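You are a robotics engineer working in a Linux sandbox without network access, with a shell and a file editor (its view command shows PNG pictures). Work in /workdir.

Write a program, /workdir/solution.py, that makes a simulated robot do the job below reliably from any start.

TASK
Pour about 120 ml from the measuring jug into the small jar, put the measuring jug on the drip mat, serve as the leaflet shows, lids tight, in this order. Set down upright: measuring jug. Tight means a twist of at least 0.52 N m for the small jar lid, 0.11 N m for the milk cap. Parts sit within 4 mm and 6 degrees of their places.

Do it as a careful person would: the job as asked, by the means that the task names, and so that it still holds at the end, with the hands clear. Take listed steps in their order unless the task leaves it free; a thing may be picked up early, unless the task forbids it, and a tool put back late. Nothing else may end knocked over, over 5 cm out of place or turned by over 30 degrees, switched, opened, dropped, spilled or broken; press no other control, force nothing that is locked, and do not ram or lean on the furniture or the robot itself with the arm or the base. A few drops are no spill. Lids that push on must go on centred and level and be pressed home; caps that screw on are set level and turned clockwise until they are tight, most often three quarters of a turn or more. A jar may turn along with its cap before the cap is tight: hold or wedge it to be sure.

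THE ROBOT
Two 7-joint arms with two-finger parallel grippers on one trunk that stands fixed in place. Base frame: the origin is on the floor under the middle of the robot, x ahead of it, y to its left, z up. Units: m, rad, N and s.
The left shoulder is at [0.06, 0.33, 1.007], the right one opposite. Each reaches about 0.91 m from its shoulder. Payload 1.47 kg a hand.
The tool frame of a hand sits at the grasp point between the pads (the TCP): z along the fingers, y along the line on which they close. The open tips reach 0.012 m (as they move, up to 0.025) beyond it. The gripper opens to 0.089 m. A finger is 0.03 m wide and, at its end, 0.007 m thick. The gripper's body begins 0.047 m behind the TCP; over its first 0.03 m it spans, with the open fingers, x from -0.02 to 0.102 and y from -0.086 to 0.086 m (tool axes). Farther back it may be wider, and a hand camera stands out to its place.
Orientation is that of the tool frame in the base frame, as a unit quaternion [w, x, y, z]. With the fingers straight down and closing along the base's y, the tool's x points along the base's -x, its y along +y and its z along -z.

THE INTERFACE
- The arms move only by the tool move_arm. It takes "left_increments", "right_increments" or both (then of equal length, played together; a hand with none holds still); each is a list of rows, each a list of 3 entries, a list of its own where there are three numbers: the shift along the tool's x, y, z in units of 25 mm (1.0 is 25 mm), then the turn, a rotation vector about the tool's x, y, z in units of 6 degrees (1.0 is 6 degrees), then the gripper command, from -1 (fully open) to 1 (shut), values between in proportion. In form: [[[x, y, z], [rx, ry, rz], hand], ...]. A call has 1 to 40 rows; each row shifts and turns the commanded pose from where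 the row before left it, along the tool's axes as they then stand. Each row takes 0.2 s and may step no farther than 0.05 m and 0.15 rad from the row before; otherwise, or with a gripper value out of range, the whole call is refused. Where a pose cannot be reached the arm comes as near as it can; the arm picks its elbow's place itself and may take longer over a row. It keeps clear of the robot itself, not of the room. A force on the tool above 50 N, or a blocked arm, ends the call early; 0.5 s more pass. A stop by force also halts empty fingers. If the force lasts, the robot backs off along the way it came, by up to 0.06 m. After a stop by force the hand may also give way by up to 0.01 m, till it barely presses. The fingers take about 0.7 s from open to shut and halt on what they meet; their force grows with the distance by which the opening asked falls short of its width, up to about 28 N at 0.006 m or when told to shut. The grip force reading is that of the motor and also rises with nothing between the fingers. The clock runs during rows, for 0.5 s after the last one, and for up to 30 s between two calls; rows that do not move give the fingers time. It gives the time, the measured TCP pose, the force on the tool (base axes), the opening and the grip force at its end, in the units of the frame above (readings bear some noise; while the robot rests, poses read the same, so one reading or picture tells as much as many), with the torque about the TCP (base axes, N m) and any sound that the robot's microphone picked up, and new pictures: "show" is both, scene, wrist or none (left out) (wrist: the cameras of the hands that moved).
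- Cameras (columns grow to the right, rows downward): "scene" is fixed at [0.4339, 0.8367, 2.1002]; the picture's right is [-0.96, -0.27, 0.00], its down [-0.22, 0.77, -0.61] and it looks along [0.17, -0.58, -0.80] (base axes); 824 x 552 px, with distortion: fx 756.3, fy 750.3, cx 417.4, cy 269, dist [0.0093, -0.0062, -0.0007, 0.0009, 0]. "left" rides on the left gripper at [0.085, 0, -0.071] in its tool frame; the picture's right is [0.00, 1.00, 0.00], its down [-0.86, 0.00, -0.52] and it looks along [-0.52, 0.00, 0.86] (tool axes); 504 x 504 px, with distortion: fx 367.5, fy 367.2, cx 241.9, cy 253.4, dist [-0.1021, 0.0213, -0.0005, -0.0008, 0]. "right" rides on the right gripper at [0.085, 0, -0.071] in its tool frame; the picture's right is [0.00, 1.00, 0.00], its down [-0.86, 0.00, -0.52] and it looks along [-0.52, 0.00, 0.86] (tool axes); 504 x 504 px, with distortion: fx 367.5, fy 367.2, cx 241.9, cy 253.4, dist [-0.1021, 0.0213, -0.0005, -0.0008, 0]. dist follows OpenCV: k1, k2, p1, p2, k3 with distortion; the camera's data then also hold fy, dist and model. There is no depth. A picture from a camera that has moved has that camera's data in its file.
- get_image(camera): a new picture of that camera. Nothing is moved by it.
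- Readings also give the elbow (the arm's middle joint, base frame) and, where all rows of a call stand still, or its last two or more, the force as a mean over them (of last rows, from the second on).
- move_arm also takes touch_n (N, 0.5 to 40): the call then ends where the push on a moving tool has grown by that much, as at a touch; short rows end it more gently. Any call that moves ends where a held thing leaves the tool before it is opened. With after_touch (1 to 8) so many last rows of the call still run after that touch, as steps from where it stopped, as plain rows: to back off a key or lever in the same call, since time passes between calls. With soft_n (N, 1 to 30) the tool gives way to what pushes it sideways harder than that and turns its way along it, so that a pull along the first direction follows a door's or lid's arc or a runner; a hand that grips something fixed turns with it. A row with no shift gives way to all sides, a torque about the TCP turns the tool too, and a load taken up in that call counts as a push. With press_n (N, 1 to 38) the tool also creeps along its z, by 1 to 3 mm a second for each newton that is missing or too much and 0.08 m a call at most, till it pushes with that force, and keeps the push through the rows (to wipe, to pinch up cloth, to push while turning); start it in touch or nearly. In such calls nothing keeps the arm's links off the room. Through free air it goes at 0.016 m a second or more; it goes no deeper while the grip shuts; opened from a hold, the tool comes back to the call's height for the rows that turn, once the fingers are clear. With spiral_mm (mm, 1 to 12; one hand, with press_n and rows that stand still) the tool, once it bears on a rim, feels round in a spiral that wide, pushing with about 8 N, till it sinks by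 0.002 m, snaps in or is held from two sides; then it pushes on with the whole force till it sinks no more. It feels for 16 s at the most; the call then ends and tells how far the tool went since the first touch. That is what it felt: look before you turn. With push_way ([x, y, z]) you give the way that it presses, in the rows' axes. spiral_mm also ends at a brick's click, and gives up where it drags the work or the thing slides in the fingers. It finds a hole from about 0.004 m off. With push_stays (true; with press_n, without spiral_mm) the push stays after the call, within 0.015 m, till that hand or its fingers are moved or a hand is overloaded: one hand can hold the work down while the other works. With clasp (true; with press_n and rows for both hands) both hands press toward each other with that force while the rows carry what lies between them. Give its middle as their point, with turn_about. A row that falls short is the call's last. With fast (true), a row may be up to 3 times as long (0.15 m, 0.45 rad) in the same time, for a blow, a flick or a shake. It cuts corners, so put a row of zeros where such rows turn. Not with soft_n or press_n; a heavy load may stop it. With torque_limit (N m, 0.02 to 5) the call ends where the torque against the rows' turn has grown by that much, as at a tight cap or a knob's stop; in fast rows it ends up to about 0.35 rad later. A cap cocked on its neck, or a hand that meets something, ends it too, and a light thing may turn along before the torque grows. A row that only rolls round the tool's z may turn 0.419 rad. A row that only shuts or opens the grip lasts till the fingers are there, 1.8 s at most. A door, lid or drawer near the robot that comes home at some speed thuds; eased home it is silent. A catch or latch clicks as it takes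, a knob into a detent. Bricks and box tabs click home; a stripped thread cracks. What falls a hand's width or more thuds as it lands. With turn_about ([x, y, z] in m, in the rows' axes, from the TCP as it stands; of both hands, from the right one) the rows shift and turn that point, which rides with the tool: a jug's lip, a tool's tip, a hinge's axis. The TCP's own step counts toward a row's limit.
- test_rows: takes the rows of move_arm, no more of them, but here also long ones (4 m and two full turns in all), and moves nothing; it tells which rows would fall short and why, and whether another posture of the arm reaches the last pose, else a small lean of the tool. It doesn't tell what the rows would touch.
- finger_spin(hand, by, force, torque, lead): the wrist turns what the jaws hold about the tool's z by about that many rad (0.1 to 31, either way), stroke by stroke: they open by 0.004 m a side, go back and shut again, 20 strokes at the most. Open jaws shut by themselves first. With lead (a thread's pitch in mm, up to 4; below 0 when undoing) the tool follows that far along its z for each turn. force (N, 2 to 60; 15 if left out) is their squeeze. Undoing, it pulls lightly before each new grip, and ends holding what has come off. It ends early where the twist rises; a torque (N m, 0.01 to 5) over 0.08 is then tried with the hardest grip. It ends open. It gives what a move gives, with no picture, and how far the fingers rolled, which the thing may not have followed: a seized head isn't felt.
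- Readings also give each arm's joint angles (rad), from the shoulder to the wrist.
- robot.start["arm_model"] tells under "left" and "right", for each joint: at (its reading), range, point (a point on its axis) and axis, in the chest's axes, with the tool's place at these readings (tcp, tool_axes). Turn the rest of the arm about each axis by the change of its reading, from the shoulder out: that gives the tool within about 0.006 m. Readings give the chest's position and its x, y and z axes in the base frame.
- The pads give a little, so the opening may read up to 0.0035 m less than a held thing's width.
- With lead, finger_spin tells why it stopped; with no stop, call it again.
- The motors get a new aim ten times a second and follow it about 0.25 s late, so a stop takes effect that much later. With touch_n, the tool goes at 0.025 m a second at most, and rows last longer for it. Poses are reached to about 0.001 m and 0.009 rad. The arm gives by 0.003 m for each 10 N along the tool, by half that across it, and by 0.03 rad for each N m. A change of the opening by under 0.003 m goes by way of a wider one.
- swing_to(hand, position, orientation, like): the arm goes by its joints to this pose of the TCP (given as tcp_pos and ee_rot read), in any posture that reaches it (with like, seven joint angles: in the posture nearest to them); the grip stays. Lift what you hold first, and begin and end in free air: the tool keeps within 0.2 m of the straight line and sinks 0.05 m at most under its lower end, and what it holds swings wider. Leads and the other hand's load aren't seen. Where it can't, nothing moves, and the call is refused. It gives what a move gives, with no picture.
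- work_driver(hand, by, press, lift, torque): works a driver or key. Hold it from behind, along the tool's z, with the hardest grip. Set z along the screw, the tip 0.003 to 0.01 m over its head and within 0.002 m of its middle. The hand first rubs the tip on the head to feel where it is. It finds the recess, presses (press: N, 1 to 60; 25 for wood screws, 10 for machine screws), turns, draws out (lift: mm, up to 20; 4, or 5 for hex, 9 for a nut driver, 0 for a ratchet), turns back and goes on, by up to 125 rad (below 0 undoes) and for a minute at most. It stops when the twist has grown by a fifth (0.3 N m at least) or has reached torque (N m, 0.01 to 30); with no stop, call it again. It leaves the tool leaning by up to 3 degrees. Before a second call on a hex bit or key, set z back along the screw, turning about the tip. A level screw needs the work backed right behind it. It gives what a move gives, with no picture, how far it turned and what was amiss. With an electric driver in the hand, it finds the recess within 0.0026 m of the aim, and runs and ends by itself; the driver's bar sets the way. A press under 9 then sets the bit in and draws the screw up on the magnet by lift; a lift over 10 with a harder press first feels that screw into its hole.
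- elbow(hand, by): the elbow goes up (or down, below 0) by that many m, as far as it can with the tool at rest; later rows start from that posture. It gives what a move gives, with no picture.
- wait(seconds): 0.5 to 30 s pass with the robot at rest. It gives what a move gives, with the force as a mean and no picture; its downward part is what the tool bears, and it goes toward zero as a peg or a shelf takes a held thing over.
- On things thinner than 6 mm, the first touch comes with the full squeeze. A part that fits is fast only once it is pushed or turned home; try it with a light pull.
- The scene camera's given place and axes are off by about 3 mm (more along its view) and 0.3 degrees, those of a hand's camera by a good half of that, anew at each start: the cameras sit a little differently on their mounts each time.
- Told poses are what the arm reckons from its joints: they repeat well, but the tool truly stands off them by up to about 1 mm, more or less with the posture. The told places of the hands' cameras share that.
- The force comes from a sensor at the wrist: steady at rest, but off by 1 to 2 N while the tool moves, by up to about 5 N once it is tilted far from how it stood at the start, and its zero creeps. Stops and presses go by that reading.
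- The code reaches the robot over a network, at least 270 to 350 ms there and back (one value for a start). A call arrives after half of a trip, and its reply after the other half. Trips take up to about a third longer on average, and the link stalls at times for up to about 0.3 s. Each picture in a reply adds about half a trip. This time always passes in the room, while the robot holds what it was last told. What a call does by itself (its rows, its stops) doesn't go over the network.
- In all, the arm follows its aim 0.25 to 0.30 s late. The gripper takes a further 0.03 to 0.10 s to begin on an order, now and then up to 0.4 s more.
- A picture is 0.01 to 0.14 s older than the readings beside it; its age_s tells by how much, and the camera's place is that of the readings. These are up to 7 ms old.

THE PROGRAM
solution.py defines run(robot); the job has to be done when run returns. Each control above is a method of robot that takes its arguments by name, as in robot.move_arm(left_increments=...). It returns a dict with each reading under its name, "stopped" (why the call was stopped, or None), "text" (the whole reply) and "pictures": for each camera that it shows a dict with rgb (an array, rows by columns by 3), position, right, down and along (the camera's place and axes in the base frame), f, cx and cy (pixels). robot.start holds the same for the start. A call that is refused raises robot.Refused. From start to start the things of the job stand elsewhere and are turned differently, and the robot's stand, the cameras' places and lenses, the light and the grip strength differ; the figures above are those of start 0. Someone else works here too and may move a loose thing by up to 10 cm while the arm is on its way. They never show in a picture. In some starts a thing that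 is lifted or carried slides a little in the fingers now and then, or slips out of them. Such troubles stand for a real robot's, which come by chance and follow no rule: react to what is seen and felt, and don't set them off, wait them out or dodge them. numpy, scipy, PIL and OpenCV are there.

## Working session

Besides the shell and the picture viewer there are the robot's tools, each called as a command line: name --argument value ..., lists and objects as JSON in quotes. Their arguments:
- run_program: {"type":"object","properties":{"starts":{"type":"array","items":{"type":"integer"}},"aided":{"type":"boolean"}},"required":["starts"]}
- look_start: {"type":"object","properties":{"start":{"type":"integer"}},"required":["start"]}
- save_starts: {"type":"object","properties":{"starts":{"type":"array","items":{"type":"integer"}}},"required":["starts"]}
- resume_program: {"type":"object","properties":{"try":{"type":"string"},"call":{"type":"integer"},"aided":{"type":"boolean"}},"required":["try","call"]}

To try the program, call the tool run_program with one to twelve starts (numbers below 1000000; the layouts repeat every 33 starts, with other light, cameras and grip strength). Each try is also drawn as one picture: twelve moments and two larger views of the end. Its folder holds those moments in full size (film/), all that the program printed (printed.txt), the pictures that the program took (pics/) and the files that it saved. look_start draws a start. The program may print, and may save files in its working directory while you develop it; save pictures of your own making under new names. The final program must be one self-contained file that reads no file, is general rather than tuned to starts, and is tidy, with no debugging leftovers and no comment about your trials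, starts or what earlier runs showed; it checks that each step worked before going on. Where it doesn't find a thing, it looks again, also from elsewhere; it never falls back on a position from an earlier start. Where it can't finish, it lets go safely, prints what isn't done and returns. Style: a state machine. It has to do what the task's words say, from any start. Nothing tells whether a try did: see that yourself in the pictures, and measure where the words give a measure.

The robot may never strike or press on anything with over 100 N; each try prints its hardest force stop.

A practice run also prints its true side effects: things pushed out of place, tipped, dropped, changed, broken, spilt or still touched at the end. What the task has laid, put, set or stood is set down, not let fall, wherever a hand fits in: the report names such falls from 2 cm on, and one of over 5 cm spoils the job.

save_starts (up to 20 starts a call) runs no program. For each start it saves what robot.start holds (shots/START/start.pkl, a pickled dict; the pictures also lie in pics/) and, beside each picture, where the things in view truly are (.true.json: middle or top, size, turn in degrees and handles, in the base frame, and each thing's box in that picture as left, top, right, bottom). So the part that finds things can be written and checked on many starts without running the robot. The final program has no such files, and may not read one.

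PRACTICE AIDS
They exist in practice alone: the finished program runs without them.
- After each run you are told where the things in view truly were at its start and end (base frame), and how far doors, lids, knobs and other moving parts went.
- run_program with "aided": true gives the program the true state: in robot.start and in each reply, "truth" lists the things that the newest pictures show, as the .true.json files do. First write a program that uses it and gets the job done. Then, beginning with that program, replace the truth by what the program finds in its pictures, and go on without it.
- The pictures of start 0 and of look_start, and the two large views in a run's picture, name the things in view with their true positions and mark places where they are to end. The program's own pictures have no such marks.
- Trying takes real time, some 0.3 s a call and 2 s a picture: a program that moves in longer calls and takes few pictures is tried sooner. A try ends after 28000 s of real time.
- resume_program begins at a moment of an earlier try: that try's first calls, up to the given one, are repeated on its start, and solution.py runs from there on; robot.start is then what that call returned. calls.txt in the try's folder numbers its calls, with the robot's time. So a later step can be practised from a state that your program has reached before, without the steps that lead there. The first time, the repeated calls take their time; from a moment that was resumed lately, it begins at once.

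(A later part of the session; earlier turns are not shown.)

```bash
            plans = self.view_plans(arm, point, distance, slope, heading, self.resting(arm.other))
            if plans:
                options.append((plans[0].cost + 3 * norm(point - arm.model.shoulder), arm, plans))
        if not options:
            raise Setback("there is no viewpoint within reach")
        _, arm, plans = min(options, key=lambda option: option[0])
        self.park(arm.other)
        self.go(arm, plans, "a viewpoint")
        arm.grip(OPEN)
        return self.eyes.shoot(arm)

    def overview(self, turn=None):
        """Pictures of the whole counter."""
        return [self.look_at(self.room.centre + (x, y, 0), 0.36, 58, turn, [arm])
                for arm, points in zip(self.arms, OVERVIEW) if not arm.held for x, y in points]

    def locate(self, thing, glimpsed=False):
        """Looks for a thing round its last place, then everywhere, and from several sides till there is no doubt."""
        pictures, point = [], thing.middle
        for turn in -30, 40, -80, 85, 0, -120:
            self.room.headroom = 0.0 if glimpsed else HEADROOM
            distance, slope = (0.19 + thing.extent * 0.8, 46) if glimpsed else (0.36, 58)
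            pictures.append(self.look_at(point, distance, slope, turn))
            match = self.eyes.find(thing, pictures[-4:], point)
            if match and match.quality > SURE and match.handle_seen and len(pictures) > 1 and glimpsed:
                thing.move_to(match.pose)
                return
            if len(pictures) == 3 and not (match and match.quality > SURE):
                self.room.headroom = HEADROOM
                match = self.eyes.find(thing, self.overview(30)) or match
            glimpsed = match is not None
            if match:
                thing.move_to(match.pose)
                point = thing.middle
        raise Astray(thing, "it was not found")

    def sight(self, thing, *pictures):
        """Brings a thing's pose up to date from close pictures."""
        before = thing.pose
        match = self.eyes.track(thing, pictures, before)
        if match.lines < 0.25:
            raise Astray(thing, "it is not seen in its place")
        if match.lines < 0.45 and thing not in FLAT:
            rival = self.eyes.find(thing, pictures, thing.middle)
            if rival and rival.lines > match.lines + 0.1 and norm(origin(rival.pose) - origin(match.pose)) > 0.01:
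                raise Astray(thing, "it seems to be elsewhere")
        thing.move_to(match.pose)
        if norm(origin(match.pose) - origin(before)) > 0.01 or norm(turn_between(before, match.pose)) > 0.3:
            raise Astray(thing, "it has moved")

    # Picking and placing

    def grasp_plans(self, arm, poses, options, blocks):
        """Plans to come with one of some grasps to a thing at one of some poses and lift it, the best first."""
        pairs = [(grasp, pose) for grasp in options for pose in poses if abs(pose[2] @ grasp.tool[:, 1]) < 0.14]
        if not pairs:
            return []
        tools = np.array([pose @ grasp.tool for grasp, pose in pairs])
        plans = arm.rate(np.stack([backed(tools, APPROACH), tools, shifted(tools, HOVER * Z)], 1),
                         hand_balls([options[0].opening, options[0].width]), blocks,
                         [grasp.cost / 2 for grasp, _ in pairs], self.resting(arm.other), breadth=100)
        for plan in plans:
            plan.grasp, plan.pose = pairs[plan.index]
        return plans

    def choices(self, thing, options, targets, but=()):
        """Ways to pick a thing up so that it can be put at one of the targets, the best first."""
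        blocks, found = self.room.blocks(thing, *but), []
        for arm in self.arms:
            picks = {plan.grasp: plan for plan in self.grasp_plans(arm, thing.alike([thing.pose]), options, blocks)[::-1]}
            places = {plan.grasp: plan for plan in self.grasp_plans(arm, thing.alike(targets), list(picks), blocks)[::-1]}
            found += [Choice(arm, grasp, picks[grasp], picks[grasp].cost + place.cost
                             + 0.3 * abs(picks[grasp].last - place.last).max()) for grasp, place in places.items()]
        return cheapest(found)

    def close_on(self, arm, thing, grasp, tool):
        """From the beginning of a stroke: has a last look at a thing, moves in and shuts the fingers on it."""
        arm.grip(grasp.opening)
        aim = inverse(thing.pose) @ tool
        self.sight(thing, self.eyes.shoot(arm))
        tool = thing.pose @ aim
        arm.move(backed(tool, 0.045))
        arm.way_out = -APPROACH * tool[:3, 2]
        reach_in(arm, thing, tool)
        squeeze(arm, thing, grasp)

    def pick(self, thing, choices):
        """Picks a thing up in the first of the ways that an arm can get to; returns that arm."""
        for choice in choices[:6]:
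            arm = choice.arm
            self.park(arm.other)
            if self.travel(arm, choice.plan.first):
                self.close_on(arm, thing, choice.grasp, choice.plan.stroke[1])
                self.lift(arm, thing, choice.grasp)
                return arm
        raise Setback(f"no hand can get at the {thing.name}")

    def lift(self, arm, thing, grasp):
        arm.held, arm.hold, arm.grasp = thing, inverse(arm.pose) @ thing.pose, grasp
        arm.hold[1, 3] = 0
        thing.pose = thing.base = None
        arm.way_out = HOVER * Z
        arm.withdraw()
        arm.check_grip()

    def look_in_hand(self, arm):
        """Sees how the held thing sits in the fingers; returns the picture."""
        picture = self.eyes.shoot(arm)
        arm.check_grip()
        arm.hold = self.eyes.in_hand(arm, picture)
        return picture

    @staticmethod
    def lower(arm, goal):
        """Lowers the tool until what it holds bears on something; tells how far above the goal that is."""
        for _ in range(4):
            before = arm.pose[2, 3]
            reply = arm.probe(shifted(arm.pose, (goal[2, 3] - 0.005 - before) * Z), step=0.002, touch_n=4)
            short = arm.pose[2, 3] - goal[2, 3]
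            if not reply["stopped"] or short < 0.001 or before - arm.pose[2, 3] < 0.001:
                break
        arm.check_grip()
        return short

    def release(self, arm, base=None):
        """Lets go of what the hand holds, draws back and sees that the thing stays."""
        thing, pose = arm.held, arm.pose @ arm.hold
        arm.grip(arm.grasp.opening)
        if lean_of(pose) < 15:
            pose = frame(origin(pose), yaw_of(pose))
        if base is BOARD:
            pose[2, 3] = COUNTER + PLACES[thing][1][2, 3]
        elif base in (None, MAT):
            pose[2, 3] = floor_under(origin(pose), thing) + (lean_of(pose) > 45) * thing.radius
        thing.pose, thing.base = pose, base
        arm.held, arm.way_out = None, -APPROACH * arm.pose[:3, 2]
        arm.withdraw()
        self.sight(thing, self.eyes.shoot(arm))

    def hover(self, arm, targets, base):
        """Brings the held thing over one of the targets; returns that target as seen from there."""
        thing, tool = arm.held, inverse(arm.hold)
        targets = np.array([target for target in thing.alike(targets) if abs(target[2] @ tool[:, 1]) < 0.2])
        tools = shifted(targets.reshape(-1, 4, 4) @ tool, 0.002 * Z)
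        plans = arm.rate(np.stack([shifted(tools, HOVER * Z), tools, backed(tools, APPROACH)], 1),
                         hand_balls([arm.grasp.opening, arm.grasp.width]), self.room.blocks(base not in FLAT and base))
        target = targets[self.go(arm, plans, f"put the {thing.name} down").index]
        picture = self.look_in_hand(arm)
        if base:
            place = inverse(base.pose) @ target
            self.sight(base, picture)
            target = base.pose @ place
        return target

    def set_down(self, arm, targets, base=None):
        """Puts the held thing down at one of the targets."""
        goal = self.hover(arm, targets, base) @ inverse(arm.hold)
        arm.way_out = HOVER * Z
        arm.move(shifted(goal, 0.012 * Z), step=0.01)
        if self.lower(arm, goal) > 0.01:
            raise Setback(f"the {arm.held.name} met something on its way down")
        self.release(arm, base)

    def insert(self, arm):
        """Lowers the held part into its place in the leaflet's picture, and keeps hold of it."""
        part = arm.held
        base, place = PLACES[part]
        target = self.hover(arm, [base.pose @ place], base)
        depth = base.height - place[2, 3]
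        arm.way_out = HOVER * Z
        arm.move(shifted(target @ inverse(arm.hold), (depth + 0.008) * Z), step=0.008)
        self.sight(base, self.look_in_hand(arm))
        goal = shifted(arm.pose, origin(base.pose @ place) - origin(arm.pose @ arm.hold))
        for offset in FEELERS:
            above = shifted(goal, offset + (depth + 0.003) * Z)
            for _ in range(3):
                if norm((origin(arm.pose) - origin(above))[:2]) > 0.0002:
                    arm.move(above, step=0.004)
            if self.lower(arm, goal) < (depth + PROUD.get(part, 0)) / 2:
                return
            arm.move(above, step=0.004)
        raise Setback(f"the {part.name} did not go into its place")

    def bare_spots(self, thing, near, count):
        """Spots where a thing can be put down for a while."""
        return self.room.free_spots(thing.radius + 0.025, near, [(self.left.model.shoulder, 0.63)], thing)[:count]

    @staticmethod
    def grasps_of(part):
        return GRASPS[part] if part.upright else (FLIPPED if lean_of(part.pose) > 120 else FALLEN).get(part, [])

    def rearrange(self, part):
        """Stands a part on a bare spot; one that is upside down is only laid on its side, which is half of the way."""
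        poses = [frame()]
        if lean_of(part.pose) > 120:
            lying = turned(frame((part.radius + 0.005) * Z), X, 90) @ frame(-part.height / 2 * Z)
            poses = [frame(yaw=side + yaw) @ lying for side in (90, -90) for yaw in spaced(45, 15)]
        for count in 3, 12:
            targets = [frame(spot) @ pose for spot in self.bare_spots(part, part.middle, count) for pose in poses]
            choices = self.choices(part, self.grasps_of(part), targets)
            if choices:
                break
        self.set_down(self.pick(part, choices), targets)

    def fetch(self, part):
        """Picks a part up so that it can go to its place, after rearranging it if need be; returns the arm."""
        base, place = PLACES[part]
        for _ in range(3):
            if part.upright or part in SOCKETS:
                choices = self.choices(part, self.grasps_of(part), [base.pose @ place], [base not in FLAT and base])
                if choices or part in SOCKETS:
                    return self.pick(part, choices)
            self.rearrange(part)
        raise Setback(f"no hand can take the {part.name} to its place")

    # Screwing

    def twist_plans(self, arm, lid, centre, sense, other):
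        """Plans to grip a lid and turn it (sense 1: anticlockwise) as far as the arm can in one go."""
        options = list(itertools.product(TWISTS[lid], ALL_ROUND))
        seat = frame(centre - lid.height / 2 * Z)
        blocks = self.room.blocks(lid, PLACES[lid][0], lid is LID and CLOSED_JAR)
        found = []
        for sweep, cost in ((200, 0), (120, 0.5), (70, 1.5), (35, 4)):
            if found and found[0].cost < cost + 1:
                break
            strokes = [[seat @ frame(yaw=yaw + sense * angle) @ grasp.tool for angle in np.linspace(0, sweep, 6)]
                       for grasp, yaw in options]
            plans = arm.rate([[shifted(stroke[0], HOVER * Z)] + stroke for stroke in strokes],
                             hand_balls([TWISTS[lid][0].opening]), blocks,
                             [grasp.cost + cost for grasp, _ in options], other, breadth=40)
            for plan in plans:
                plan.arm, plan.grasp, plan.sweep = arm, options[plan.index][0], sense * sweep
            found = cheapest(found + plans)
        return found

    def come_to_twist(self, thing, sense, holder=None):
        """Brings a hand over a lid, or over the closed jar, ready to turn it."""
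        lid = CAP if thing is CAP else LID
        top = (thing.height - lid.height / 2) * Z
        if holder:
            plans = self.twist_plans(holder.other, lid, apply(thing.pose, top), sense, None)
        else:
            plans = cheapest(plan for arm in self.arms for plan in
                             self.twist_plans(arm, lid, apply(thing.pose, top), sense, self.resting(arm.other)))
        if not plans:
            raise Setback(f"no hand can turn the {lid.name}")
        arm = plans[0].arm
        if not holder:
            self.park(arm.other)
        plan = self.go(arm, [plan for plan in plans if plan.arm is arm], f"the {lid.name}")
        arm.grip(plan.grasp.opening)
        self.sight(thing, self.eyes.shoot(arm))
        twist = Twist(arm, thing, plan, apply(thing.pose, top))
        arm.move(shifted(twist.start, 0.03 * Z))
        return twist

    def hold_plans(self, jar, sense, yaws):
        """Ways to hold the jar by its handle, pointing one of some ways, while the other hand turns the lid."""
        place, options = origin(jar), list(itertools.product(JAR_BY_HANDLE, yaws))
        tools = [frame(place, yaw) @ grasp.tool for grasp, yaw in options]
        costs = [grasp.cost + np.sqrt(abs(wrap(yaw - yaw_of(jar)))) / 10 for grasp, yaw in options]
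        blocks = self.room.blocks(CLOSED_JAR) + [post(place, 0.055, place[2] + 0.135, place[2] + 0.4)]
        hand = hand_balls([JAR_BY_HANDLE[0].opening, JAR_BY_HANDLE[0].width])
        found = []
        for arm in self.right, self.left:
            for plan in arm.rate([[backed(tool, APPROACH), tool] for tool in tools], hand, blocks, costs,
                                 self.resting(arm.other))[:6]:
                if found and found[0].cost < plan.cost + 3:
                    break
                holding = arm.outline(plan.last, hand_balls([JAR_BY_HANDLE[0].width]))
                twists = self.twist_plans(arm.other, LID, place + 0.098 * Z, sense, holding)
                if twists:
                    plan.arm, (plan.grasp, plan.yaw) = arm, options[plan.index]
                    plan.cost += twists[0].cost
                    found = cheapest(found + [plan])
        return found

    def turn_jar(self, yaw):
        """Turns the closed jar on the spot, by its lid, until the handle points along yaw."""
        before = CLOSED_JAR.pose
        angle = wrap(yaw - yaw_of(before))
        twist = self.come_to_twist(CLOSED_JAR, np.sign(angle))
        before = CLOSED_JAR.pose
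        remaining = (twist.sense * (yaw - yaw_of(before)) + 30) % 360 - 30
        while abs(remaining) > 1:
            twist.grip(0.004)
            twist.turn(min(remaining, twist.sweep))
            CLOSED_JAR.pose = turned(CLOSED_JAR.pose, Z, twist.sense * min(remaining, twist.sweep))
            remaining -= min(remaining, twist.sweep)
        twist.leave()
        self.locate(CLOSED_JAR, glimpsed=True)

    def hold_jar(self, sense):
        """One hand takes the closed jar by its handle, after it has been turned toward that hand; returns that arm."""
        jar = CLOSED_JAR
        arcs = [np.linspace(0, turn, 30) + yaw_of(jar.pose) for turn in spaced(165, 15)]
        yaws = [arc[-1] for arc in arcs if arc[0] == arc[-1] or distance_to(
            self.room.clutter(jar, *FLAT), origin(jar.pose) + 0.02 * Z + 0.055 * direction(arc)).min() > 0.012]
        plans = self.hold_plans(jar.pose, sense, yaws)
        if plans and abs(wrap(plans[0].yaw - yaw_of(jar.pose))) > 1:
            self.turn_jar(plans[0].yaw)
            plans = self.hold_plans(jar.pose, sense, [yaw_of(jar.pose)])
        if not plans:
            raise Setback("two hands cannot get at the jar")
        arm = plans[0].arm
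        self.park(arm.other)
        plan = self.go(arm, [plan for plan in plans if plan.arm is arm and plan.yaw == plans[0].yaw], "the jar's handle")
        self.close_on(arm, jar, plan.grasp, plan.stroke[1])
        return arm
E
cat > src/50_job.py <<'E'


# ------------------------------------------------------------------------------------------------ the job

PORTION = 120
SPOUT = np.array([-0.051, 0, 0.122])
# The spout's way while the jug tips: the tilt, how far it stays short of the jar's axis, its height over the rim.
POUR_PATH = np.array([(0, 0.045, 0.06), (30, 0.026, 0.045), (55, 0.011, 0.024), (70, 0.007, 0.016), (88, 0.006, 0.012)])
# How many ml the jug gives for one more degree, at some tilts.
YIELD = ((70, 74, 78, 84), (10, 7, 4.5, 3))
# The torques that the closures are given, well above those that count as tight.
LID_TORQUE, CAP_TORQUE = 0.72, 0.17
RETRIES = 6


def pouring(jar, heading, tilt):
    """The jug's pose when it is tipped toward heading over a jar that stands at a point."""
    short, height = (np.interp(tilt, POUR_PATH[:, 0], POUR_PATH[:, k]) for k in (1, 2))
    lip = frame(jar + (JAR.height + height) * Z - short * direction(heading), heading + 180)
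    return turned(lip, lip[:3, 1], -tilt) @ frame(-SPOUT)


class Job(Skills):
    """The state machine. Each state does one step, checks it, and names the next state."""

    def __init__(self, robot):
        super().__init__(robot)
        self.undone = ["pouring", "jug on the mat"] + [part.name for part in PLACES]
        self.doubts = []
        self.poured, self.tilt = 0.0, 46.0

    def run(self):
        state, entries, setbacks = self.survey, Counter(), 0
        while state and entries[state] <= RETRIES:
            entries[state] += 1
            try:
                if setbacks:
                    self.recover(setbacks)
                state, setbacks = state(), 0
            except (Setback, self.robot.Refused) as setback:
                print(f"{state.__name__}: {setback}")
                setbacks += 1
                if isinstance(setback, Astray) and setback.thing not in self.doubts:
                    self.doubts.append(setback.thing)
        self.stand_down()
        print("Not done: " + ", ".join(self.undone) if self.undone else "The order is served.")

    def done(self, step):
        self.undone = [other for other in self.undone if other != step]

    # Setbacks

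    def free_hands(self):
        """Gets both hands clear; a thing that is still held stays in its hand."""
        for arm in self.arms:
            try:
                arm.check_grip()
            except Setback:
                arm.held.pose = frame(origin(arm.pose @ arm.hold) * (1, 1, 0) + COUNTER * Z)
                self.doubts.append(arm.held)
                arm.held = None
            if not arm.held and arm.opening == 0:
                arm.grip(min(arm.width + 0.02, OPEN))
        for arm in self.arms:
            arm.withdraw()

    def recover(self, setbacks):
        """Finds what is in doubt; when setbacks keep coming, looks over the whole counter again."""
        self.free_hands()
        if setbacks % 3 == 0 and not self.doubts and MAT.pose is not None:
            self.room.headroom = HEADROOM
            pictures = self.overview()
            for thing in (thing for thing in THINGS if thing.pose is not None):
                match = self.eyes.track(thing, pictures, thing.pose)
                if match.length > 100 and (match.quality < LIKELY or norm(origin(match.pose) - origin(thing.pose)) > 0.005):
                    self.doubts.append(thing)
        while self.doubts:
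            self.locate(self.doubts[0])
            self.doubts.pop(0)
        if self.room:
            self.room.headroom = 0.0

    def put_aside(self, arm):
        yaws = ALL_ROUND if arm.held in HANDLES else (0,)
        self.set_down(arm, [frame(spot, yaw) for spot in self.bare_spots(arm.held, origin(arm.pose), 8) for yaw in yaws
                            if self.has_room(arm.held, frame(spot, yaw))])

    def stand_down(self):
        """Puts down whatever is still held and takes the hands away."""
        for arm in self.arms if self.room else ():
            self.room.headroom = 0.0
            try:
                self.free_hands()
                if arm.held:
                    self.put_aside(arm)
                self.park(arm)
            except (Setback, self.robot.Refused) as setback:
                print(f"standing down: {setback}")

    def has_room(self, thing, pose):
        """Whether a vessel's handle would be clear of other things."""
        return thing not in HANDLES or distance_to(self.room.clutter(thing), apply(pose, (0.06, 0, 0.025))) > 0.025

    # Getting ready to pour

    def survey(self):
        """Finds the board, by which the room is known, and then everything else."""
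        eyes = self.eyes
        pictures = [eyes.shoot(arm) for arm in self.arms]
        if not self.room:
            board = eyes.find(BOARD, pictures + [eyes.shoot()])
            if not board:
                for arm in self.arms:
                    arm.move(shifted(arm.pose, (0.0, 0.04 * arm.model.side, 0.01)))
                raise Setback("the serving board is not in sight")
            BOARD.pose = board.pose
            self.room = eyes.room = Room(origin(BOARD.pose))
        self.room.headroom = HEADROOM
        pictures += self.overview()
        unsure = []
        for thing in (thing for thing in THINGS if thing not in (JAR, LID)):
            match = eyes.find(thing, pictures)
            if not match and thing is not COLLAR:
                pictures = pictures[:8] + self.overview(self.left.random.uniform(-60, 60))
                match = eyes.find(thing, pictures)
                if not match:
                    raise Setback(f"the {thing.name} is not in sight")
            thing.pose, thing.base = match and match.pose, HOLDER if thing in SOCKETS else None
            if thing is MAT:
                eyes.correct_aims(pictures, FLAT)
            if thing is not COLLAR and not (match.quality > SURE and match.handle_seen and thing.upright):
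                unsure.append(thing)
        for thing in sorted(unsure, key=lambda thing: thing.pose[1, 3]):
            self.locate(thing, glimpsed=True)
        self.room.headroom = 0.0
        return self.stage_jar

    def pour_plans(self, arm, spot, hold, near=None):
        """Plans to tip the jug over a jar at a spot."""
        strokes = [[pouring(spot, heading, tilt) @ inverse(hold) for tilt in POUR_PATH[:, 0]] for heading in ALL_ROUND]
        hand = np.concatenate([hand_balls([JUG_BY_HANDLE[0].width]), JUG.balls(hold)])
        plans = arm.rate(strokes, hand, self.room.blocks(JUG, JAR, CLOSED_JAR), 0.0, self.resting(arm.other), near)
        for plan in plans:
            plan.space = joined(arm.outline(posture, hand) for posture in np.linspace(plan.first, plan.last, 4))
        return plans

    def watched_pour(self, arm, spot, hold, heading=None):
        """The best plan to pour that the other hand can watch from the side, with the plans for that; or None."""
        for plan in self.pour_plans(arm, spot, hold)[:5]:
            plan.views = self.view_plans(arm.other, spot + 0.055 * Z, 0.22, 20, heading, plan.space)
            if plan.views:
                return plan
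        return None

    def stage_jar(self):
        """Stands the jar where two hands can open it and the jug can be tipped over it."""
        jar = CLOSED_JAR if LID.pose is None else JAR
        if self.holding(jar):
            self.put_aside(self.holding(jar))
        within = [(self.left.model.shoulder, 0.575), (self.right.model.shoulder, 0.86)]
        found = []
        for number, spot in enumerate(self.room.free_spots(0.048, origin(jar.pose), within, jar)[:14]):
            targets = [frame(spot, yaw) for yaw in ALL_ROUND if self.has_room(jar, frame(spot, yaw))]
            pour = targets and self.watched_pour(self.left, spot, inverse(JUG_BY_HANDLE[1].tool))
            holds = pour and self.hold_plans(frame(spot, -90), 1, [yaw_of(target) for target in targets])
            for options, extra in (([frame(spot, holds[0].yaw)], 0), (targets, 2)) if holds else ():
                choices = self.choices(jar, GRASPS[jar], options)
                if choices:
                    found.append((pour.cost + holds[0].cost + choices[0].cost + extra, options, choices))
                    break
            found.sort(key=lambda option: option[0])
            if found and found[0][0] < 9 + 1.5 * number:
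                break
        if not found:
            raise Setback("there is no room to open the jar")
        _, targets, choices = found[0]
        self.set_down(self.pick(jar, choices), targets)
        return self.open_jar if jar is CLOSED_JAR else self.take_jug

    def open_jar(self):
        """One hand holds the jar by its handle; the other undoes the lid until a light pull lifts it."""
        if CLOSED_JAR.pose is None:
            return self.lay_lid_aside
        holder = self.hold_jar(1)
        twist = self.come_to_twist(CLOSED_JAR, 1, holder)
        arm, loosened = twist.arm, 0
        for _ in range(4 + int(500 / twist.sweep)):
            rise = min(loosened, 300) / 360 * 0.004
            twist.grip(rise + 0.0095 if loosened else 0.0)
            if loosened:
                twist.turn(twist.sweep, lead=0.003)
            else:
                twist.turn(min(twist.sweep, 80), pace=4)
            if twist.resistance < 0.3:
                loosened += twist.angle
            hold = inverse(arm.pose) @ frame(twist.centre + (rise - LID.height / 2) * Z)
            if loosened > 200 and not arm.probe(shifted(arm.pose, 0.012 * Z), step=0.002, touch_n=4)["stopped"]:
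                JAR.pose, LID.pose, CLOSED_JAR.pose = CLOSED_JAR.pose, arm.pose @ hold, None
                self.lift(arm, LID, twist.grasp)
                holder.grip(JAR_BY_HANDLE[0].opening)
                holder.withdraw()
                self.sight(JAR, self.eyes.shoot(holder))
                return self.lay_lid_aside
        raise Astray(CLOSED_JAR, "its lid does not come off")

    def lay_lid_aside(self):
        arm = self.holding(LID)
        if arm:
            self.park(arm.other)
            spots = self.room.free_spots(0.05, BOARD.middle + (-0.2, 0.15, 0), [(arm.model.shoulder, 0.63)])
            self.set_down(arm, [frame(spot) for spot in spots if norm(spot - origin(JAR.pose)) > 0.15][:3])
        return self.take_jug

    @staticmethod
    def on_mat():
        return [MAT.pose @ frame(MAT_FLOOR * Z, yaw) for yaw in ALL_ROUND]

    def take_jug(self):
        """Takes the jug by its handle; if that points the wrong way, the jug is first stood elsewhere."""
        if self.holding(JUG):
            self.put_aside(self.holding(JUG))
        pours = {(arm, grasp): self.pour_plans(arm, origin(JAR.pose), inverse(grasp.tool))
                 for arm in self.arms for grasp in JUG_BY_HANDLE}
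        if not any(pours.values()):
            return self.stage_jar
        choices = [choice for choice in self.choices(JUG, JUG_BY_HANDLE, self.on_mat()) if pours[choice.arm, choice.grasp]]
        if choices:
            self.pick(JUG, sorted(choices, key=lambda choice: choice.cost + pours[choice.arm, choice.grasp][0].cost))
            return self.pour
        spots = self.room.free_spots(0.055, origin(JUG.pose), [(self.left.model.shoulder, 0.85)], JUG)[:25]
        poses = [frame(spot, yaw) for spot in spots for yaw in ALL_ROUND if self.has_room(JUG, frame(spot, yaw))]
        targets = [plan.pose for (arm, grasp), plans in pours.items() if plans
                   for plan in self.grasp_plans(arm, poses, [grasp], self.room.blocks(JUG)) if plan.cost < 4]
        choices = cheapest(self.choices(JUG, JUG_BY_HANDLE, targets) + self.choices(JUG, JUG_BY_BODY, targets))
        self.set_down(self.pick(JUG, choices), targets)
        return self.take_jug

    # Pouring

    def pour(self):
        """Tips the jug little by little while the other hand's camera reads the level in the jar."""
        arm = self.holding(JUG)
        plan = arm and self.watched_pour(arm, origin(JAR.pose), arm.hold)
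        if not plan:
            return self.take_jug
        self.park(arm.other)
        self.go(arm, [plan], "the jar")
        self.go(arm.other, plan.views, "watch the jar")
        arm.other.grip(OPEN)
        from_above, from_the_side = self.look_in_hand(arm), self.eyes.shoot(arm.other)
        self.sight(JAR, from_the_side)
        backdrop = np.maximum(self.eyes.surfaces(from_the_side), 0) * (abs(FILLINGS - self.poured) > 10)

        def tipped(tilts):
            return [pouring(origin(JAR.pose), ALL_ROUND[plan.index], tilt) @ inverse(arm.hold) for tilt in tilts]

        def read_level(seconds, most):
            arm.call("wait", seconds=seconds)
            clarity = (self.eyes.surfaces(self.eyes.shoot(arm.other)) - backdrop) * (FILLINGS < most)
            if clarity.max() > 0.15:
                self.poured = FILLINGS[np.argmax(clarity)]
            elif self.poured > 30 or self.tilt > 73:
                raise Setback("the level in the jar cannot be seen")

        try:
            arm.move(*tipped([0, 30, min(self.tilt, 55), self.tilt]), turn=0.07)
            while self.poured < PORTION - 3 and self.tilt < POUR_PATH[-1, 0]:
                step = np.clip(0.8 * (PORTION - self.poured) / np.interp(self.tilt, *YIELD), 0.5, 4)
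                self.tilt += step
                arm.move(*tipped([self.tilt]), turn=0.012)
                read_level(1.0 + 3.0 * (self.poured > 0), self.poured + 12 * step + 25)
                if self.poured >= PORTION - 3:
                    read_level(5.0, self.poured + 10)
        finally:
            arm.move(*tipped([tilt for tilt in POUR_PATH[::-1, 0] if tilt <= lean_of(arm.pose @ arm.hold)]), turn=0.09)
        if abs(self.poured - PORTION) < 12:
            self.done("pouring")
        return self.put_jug_on_mat

    def put_jug_on_mat(self):
        if self.holding(JUG) or norm(origin(JUG.pose) - origin(MAT.pose)) > 0.015:
            arm = self.holding(JUG) or self.pick(JUG, self.choices(JUG, JUG_BY_HANDLE, self.on_mat())
                                                 or self.choices(JUG, JUG_BY_BODY, self.on_mat()))
            self.park(arm.other)
            self.set_down(arm, self.on_mat(), MAT)
            return self.put_jug_on_mat
        self.done("jug on the mat")
        return self.seat_jar

    # Serving

    @staticmethod
    def in_place(part):
        base, place = PLACES[part]
        return part.pose is not None and part.upright and norm(
            (origin(part.pose) - origin(base.pose @ place)) * (1, 1, 0.4)) < 0.0045

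    def seat(self, part):
        """Brings a part to its place and lets go of it there, unless it is there already."""
        if not self.in_place(part):
            arm = self.holding(part) or self.fetch(part)
            self.park(arm.other)
            self.insert(arm)
            self.release(arm, PLACES[part][0])
            if not self.in_place(part):
                raise Astray(part, "it does not sit in its place")

    def seat_jar(self):
        self.seat(JAR)
        return self.fit_lid

    def wind(self, lid, snug, most):
        """Winds a lid down, pressing so that its vessel stays put, until it is snug; the hand keeps hold of it."""
        twist = self.come_to_twist(lid, -1)
        wound = 0
        while wound < most:
            twist.grip(-min(wound / 360 * 0.003, PROUD[lid]))
            stopped = twist.turn(twist.sweep, press_n=12, torque_limit=snug)
            wound += max(twist.angle, 20)
            if stopped and twist.resistance > 0.6 * snug:
                break
        base, place = PLACES[lid]
        lid.pose = frame(np.append(twist.centre[:2], (base.pose @ place)[2, 3]))
        return twist

    def fit_lid(self):
        self.seat(LID)
        self.wind(LID, 0.12, 450).leave()
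        CLOSED_JAR.pose, CLOSED_JAR.base, JAR.pose, LID.pose = JAR.pose, BOARD, None, None
        return self.tighten_lid

    def tighten_lid(self):
        """One hand holds the jar by its handle while the other turns the lid until the wrist feels it tight."""
        self.locate(CLOSED_JAR, glimpsed=True)
        holder = self.hold_jar(-1)
        twist = self.come_to_twist(CLOSED_JAR, -1, holder)
        for _ in range(2 + int(300 / twist.sweep)):
            twist.grip()
            twist.turn(twist.sweep - 8, pace=2, torque_limit=0.8 * LID_TORQUE)
            while twist.resistance < LID_TORQUE and twist.angle < twist.sweep - 3:
                twist.turn(3, pace=1.5)
            if twist.resistance >= LID_TORQUE:
                twist.leave()
                holder.grip(JAR_BY_HANDLE[0].opening)
                holder.withdraw()
                self.done(LID.name)
                return self.face_handle
        raise Astray(CLOSED_JAR, "its lid does not get tight")

    def face_handle(self):
        """Turns the jar until its handle points as in the leaflet."""
        self.locate(CLOSED_JAR, glimpsed=True)
        for _ in range(3):
            yaw = yaw_of(BOARD.pose @ PLACES[JAR][1])
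            if abs(wrap(yaw - yaw_of(CLOSED_JAR.pose))) < 2.5:
                self.done(JAR.name)
                return self.seat_bottle
            self.turn_jar(yaw)
        raise Setback("the jar's handle does not point the right way")

    def seat_bottle(self):
        self.seat(BOTTLE)
        self.done(BOTTLE.name)
        return self.fit_cap

    def fit_cap(self):
        """Screws the cap on; a firm push wedges the bottle in its recess while the cap is made tight."""
        self.seat(CAP)
        twist = self.wind(CAP, 0.08, 750)
        torques = []
        for share in 0.75, 0.85, 0.92, 1.0:
            twist.grip(-0.003)
            push = min(share * float(twist.arm.reading("grasp_force")), 36)
            for _ in range(3):
                twist.turn(min(twist.sweep / 3, 15), pace=2.5, press_n=push, push_stays=True)
                torques.append(twist.resistance)
            twist.arm.move(shifted(twist.arm.pose, 0.0003 * push * Z), step=0.003)
            if np.mean(torques[-2:]) > CAP_TORQUE:
                break
        twist.leave()
        self.sight(CAP, self.eyes.shoot(twist.arm))
        self.done(CAP.name)
        return self.seat_vial

    def seat_vial(self):
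        self.seat(VIAL)
        self.done(VIAL.name)
        return self.fit_cork

    def fit_cork(self):
        """Sets the cork in the vial and presses it home with the shut finger tips."""
        self.seat(CORK)
        top = apply(CORK.pose, CORK.height * Z)
        options = list(itertools.product(ALL_ROUND, (90, 80, 70)))
        tools = np.array([shifted(backed(tool_pose(top, heading, pitch), tip_reach(0)), 0.012 * np.cos(np.radians(pitch)) * Z)
                          for heading, pitch in options])
        for arm in sorted(self.arms, key=lambda arm: norm(origin(arm.pose) - top)):
            plans = arm.rate(np.stack([shifted(tools, HOVER * Z), shifted(tools, -0.01 * Z)], 1), hand_balls([0, 0.04]),
                             self.room.blocks(CORK, VIAL), [(90 - pitch) / 5 for _, pitch in options],
                             self.resting(arm.other))
            if plans:
                break
        self.park(arm.other)
        tool = tools[self.go(arm, plans, "the cork").index]
        arm.grip(0)
        arm.way_out = HOVER * Z
        arm.move(shifted(tool, 0.008 * Z))
        self.lower(arm, tool)
        arm.stay(8, press_n=32, push_way=(-arm.pose[2, :3]).tolist())
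        arm.withdraw()
        arm.grip(0.05)
        CORK.pose = VIAL.pose @ PLACES[CORK][1]
        self.sight(CORK, self.eyes.shoot(arm))
        self.done(CORK.name)
        return self.seat_straw

    def seat_straw(self):
        self.seat(STRAW)
        self.done(STRAW.name)
        return self.seat_stirrer

    def seat_stirrer(self):
        self.seat(STIRRER)
        self.done(STIRRER.name)
        return self.seat_tag

    def seat_tag(self):
        self.seat(TAG)
        self.done(TAG.name)
        return None


def run(robot):
    Job(robot).run()
E
python - <<'E'
import sys; sys.path.insert(0,'/workdir/dev'); from ed import Ed
Ed('00')("import itertools\n","import itertools\nfrom collections import Counter\n")
e=Ed(42)
e("        matches = [self.track(thing, pictures, HOLDER.pose @ SOCKETS[thing])] if thing in SOCKETS else []\n",
"        matches = [self.settle_on(thing, pictures, pose) for pose in berths(thing)]\n")
e('''    def track(self, thing, pictures, pose):
        """The best match of a thing close to a pose."""
''','''    def settle_on(self, thing, pictures, pose):
        """The best match of a thing's body close to a pose."""
''')
e('''key=lambda option: option.quality)
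        if thing in HANDLES:''','''key=lambda option: option.quality)
        return match

    def track(self, thing, pictures, pose):
        """The best match of a thing that is believed to have a pose."""
        match = self.settle_on(thing, pictures, pose)
        if thing in HANDLES:
            match.pose = frame(origin(match.pose), yaw_of(pose))''')
e('''class Eyes:''','''def berths(thing):
    """The poses that a thing has when it sits in its socket or in its place."""
    base, place = PLACES.get(JAR if thing is CLOSED_JAR else thing, (None, None))
    poses = [HOLDER.pose @ SOCKETS[thing]] if thing in SOCKETS else []
    if base and base.pose is not None:
        poses += [shifted(base.pose @ place, rise * Z) for rise in {0.0, 0.8 * PROUD.get(thing, 0.0)}]
    return poses


class Eyes:''')
E
cat > dev/mock.py <<'E'
# kinematic stand-in (no contacts, perfect eyes): planning failures and exceptions offline. usage: mock.py "range(33)" [v]
exec(open('/workdir/dev/off.py').read())
import traceback
V=len(sys.argv)>2
class Mock:
    class Refused(Exception): pass
    def __init__(s,n):
        s.start=pickle.load(open(f'/workdir/shots/{n%33}/start.pkl','rb')); s.r=dict(s.start); s.r['stopped']=None
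        s.m={h:ArmModel(s.start['arm_model'][h],1.0071*Z) for h in('left','right')}
    def set(s,h,q):
        if not np.isfinite(s.m[h].strain(q)) and not (np.isfinite(q).all() and (q>s.m[h].low).all() and (q<s.m[h].high).all()): raise Setback('MOCK lost '+'/'.join(f.name for f in traceback.extract_stack()[-9:-4]))
        p=s.m[h].tool(q); s.r.update({h+'_joint angles':q,h+'_tcp_pos':origin(p).round(4).tolist(),h+'_ee_rot':np.roll(Rotation.from_matrix(p[:3,:3]).as_quat(),1)}); return dict(s.r)
    def swing_to(s,hand,position,orientation,like): s.r['time_s']+=1.5+abs(np.array(like)-s.r[hand+'_joint angles']).max(); s.r['stopped']=None; return s.set(hand,np.array(like))
    def wait(s,seconds): s.r['time_s']+=seconds+.35; return dict(s.r)
    def move_arm(s,turn_about=(0,0,0),**k):
        h='left' if 'left_increments' in k else 'right'; q=np.array(s.r[h+'_joint angles']); p=s.m[h].tool(q)@frame(turn_about); P=[]
        assert 0<len(k[h+'_increments'])<=40
        for d,w,g in k[h+'_increments']:
            assert norm(np.array(w))*6<8.59 and norm(np.array(d))<2
            m=frame(np.array(d)*.025); m[:3,:3]=spin(np.radians(w)*6); p=p@m; P.append(p@frame(-np.array(turn_about)))
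        if g<1: s.r[h+'_width']=(1-g)/2*.089; s.r[h+'_moment']=[0,0,0]
        s.r[h+'_grasp_force']=28; s.r['time_s']+=.85+.2*len(P); s.r['stopped']='torque' if 'torque_limit' in k else None
        if 'torque_limit' in k: s.r[h+'_moment']=[0,0,.8]
        return s.set(h,s.m[h].track(q[None],np.array([P]))[0,-1])
def squeeze(arm,thing,grasp): arm.grip(0); arm.robot.r[arm.name+'_width']=arm.readings[arm.name+'_width']=grasp.width
class M:
    def __init__(s,p): s.pose=p; s.quality=s.lines=.8; s.handle_seen=True; s.length=500
class Eyes:
    def __init__(s,*a): pass
    def shoot(s,arm=None): return 1
    def find(s,t,p,near=None): return M(TRUE[t] if near is None else t.pose) if TRUE[t] is not None or near is not None else None
    def track(s,t,p,pose): return M(pose)
    def in_hand(s,a,p): return a.hold
    def correct_aims(s,*a): pass
    def surfaces(s,p): return np.exp(-(FILLINGS-np.interp(J.tilt,[63,64,67,70,72,74,76,78,80,88],[-20,2,24,52,72,86,99,108,116,140]))**2)
_pick=Skills.pick
def pick(s,t,c):
    a=_pick(s,t,c); TXT.append(f'{t.name.split()[-1]}:{a.name[0]}{np.degrees(np.arctan2(-a.pose[2,2],a.pose[2,0])):.0f}/{c[0].cost:.0f}'); return a
Skills.pick=pick
_ct=Skills.come_to_twist
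def ct(s,*a):
    t=_ct(s,*a); TXT.append(f'[{t.arm.name[0]}{t.sense*t.sweep:.0f}'+(f'@{180-lean_of(t.start):.0f}' if lean_of(t.start)<179 else '')+'h'*(len(a)>2)+']'); return t
Skills.come_to_twist=ct
FALL=pickle.load(open('/workdir/dev/fallen.pkl','rb')) if glob.glob('/workdir/dev/fallen.pkl') else {}
for n in eval(sys.argv[1]):
    setup(n%33); TRUE={t:FALL.get((n%33,t.name),t.pose) for t in THINGS}; TXT=[]; t0=time.process_time()
    for t in THINGS: t.pose=t.base=None
    r=Mock(n); J=Job(r); _print=print; print=lambda *a:TXT.append('\n   !'+' '.join(map(str,a))) if 'served' not in a[0] else 0
    try: J.run()
    except Exception: TXT.append(traceback.format_exc()[-900:])
    print=_print; print(n,f"{r.r['time_s']:.0f}s cpu{time.process_time()-t0:.0f}",*[x for i,x in enumerate(TXT) if x[0]!='\n' or x not in TXT[:i]],flush=True)
E
cat > tmp/fall.py <<'E'
exec(open('/workdir/dev/vis.py').read())
F={}
for run in runs('011*'):
    R=Rec(run); pics=[R.pic(n) for n in range(1,len(R.recs)+1)]
    for t in THINGS:
        if t.pose is None or t is BOARD: continue
        F[R.no%33,t.name]=t.pose
        if t.upright: continue
        c=t.middle; v=[p for p in pics if norm(np.cross(c-p.eye,p.axes[2]))<.012]; m=R.eyes.find(t,v,c) if t is not CAP else R.eyes.find(t,pics); F[R.no%33,t.name]=m.pose
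pickle.dump(F,open('/workdir/dev/fallen.pkl','wb'))
E
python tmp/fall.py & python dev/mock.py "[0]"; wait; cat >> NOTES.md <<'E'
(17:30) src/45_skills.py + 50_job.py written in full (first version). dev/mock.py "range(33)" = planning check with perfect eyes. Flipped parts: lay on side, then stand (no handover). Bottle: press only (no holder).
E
```

```text
0 162s cpu36 jar:r90/2 [l70h] 
   !take_jug: no hand can get at the measuring jug 
   !Not done: pouring, jug on the mat, small jar, jar lid, milk bottle, milk cap, syrup vial, cork, straw, stirrer, order tag
```

```bash
cd /workdir; ls; wc -l src/*.py
```

```text
dev
pics
runs
shots
solution.py
src
start0
tmp
    15 src/00_head.py
   148 src/10_geometry.py
   142 src/20_model.py
   264 src/30_motion.py
   202 src/35_things.py
   158 src/38_looks.py
   265 src/40_vision.py
   249 src/42_eyes.py
   473 src/45_skills.py
   434 src/50_job.py
  2350 total
```

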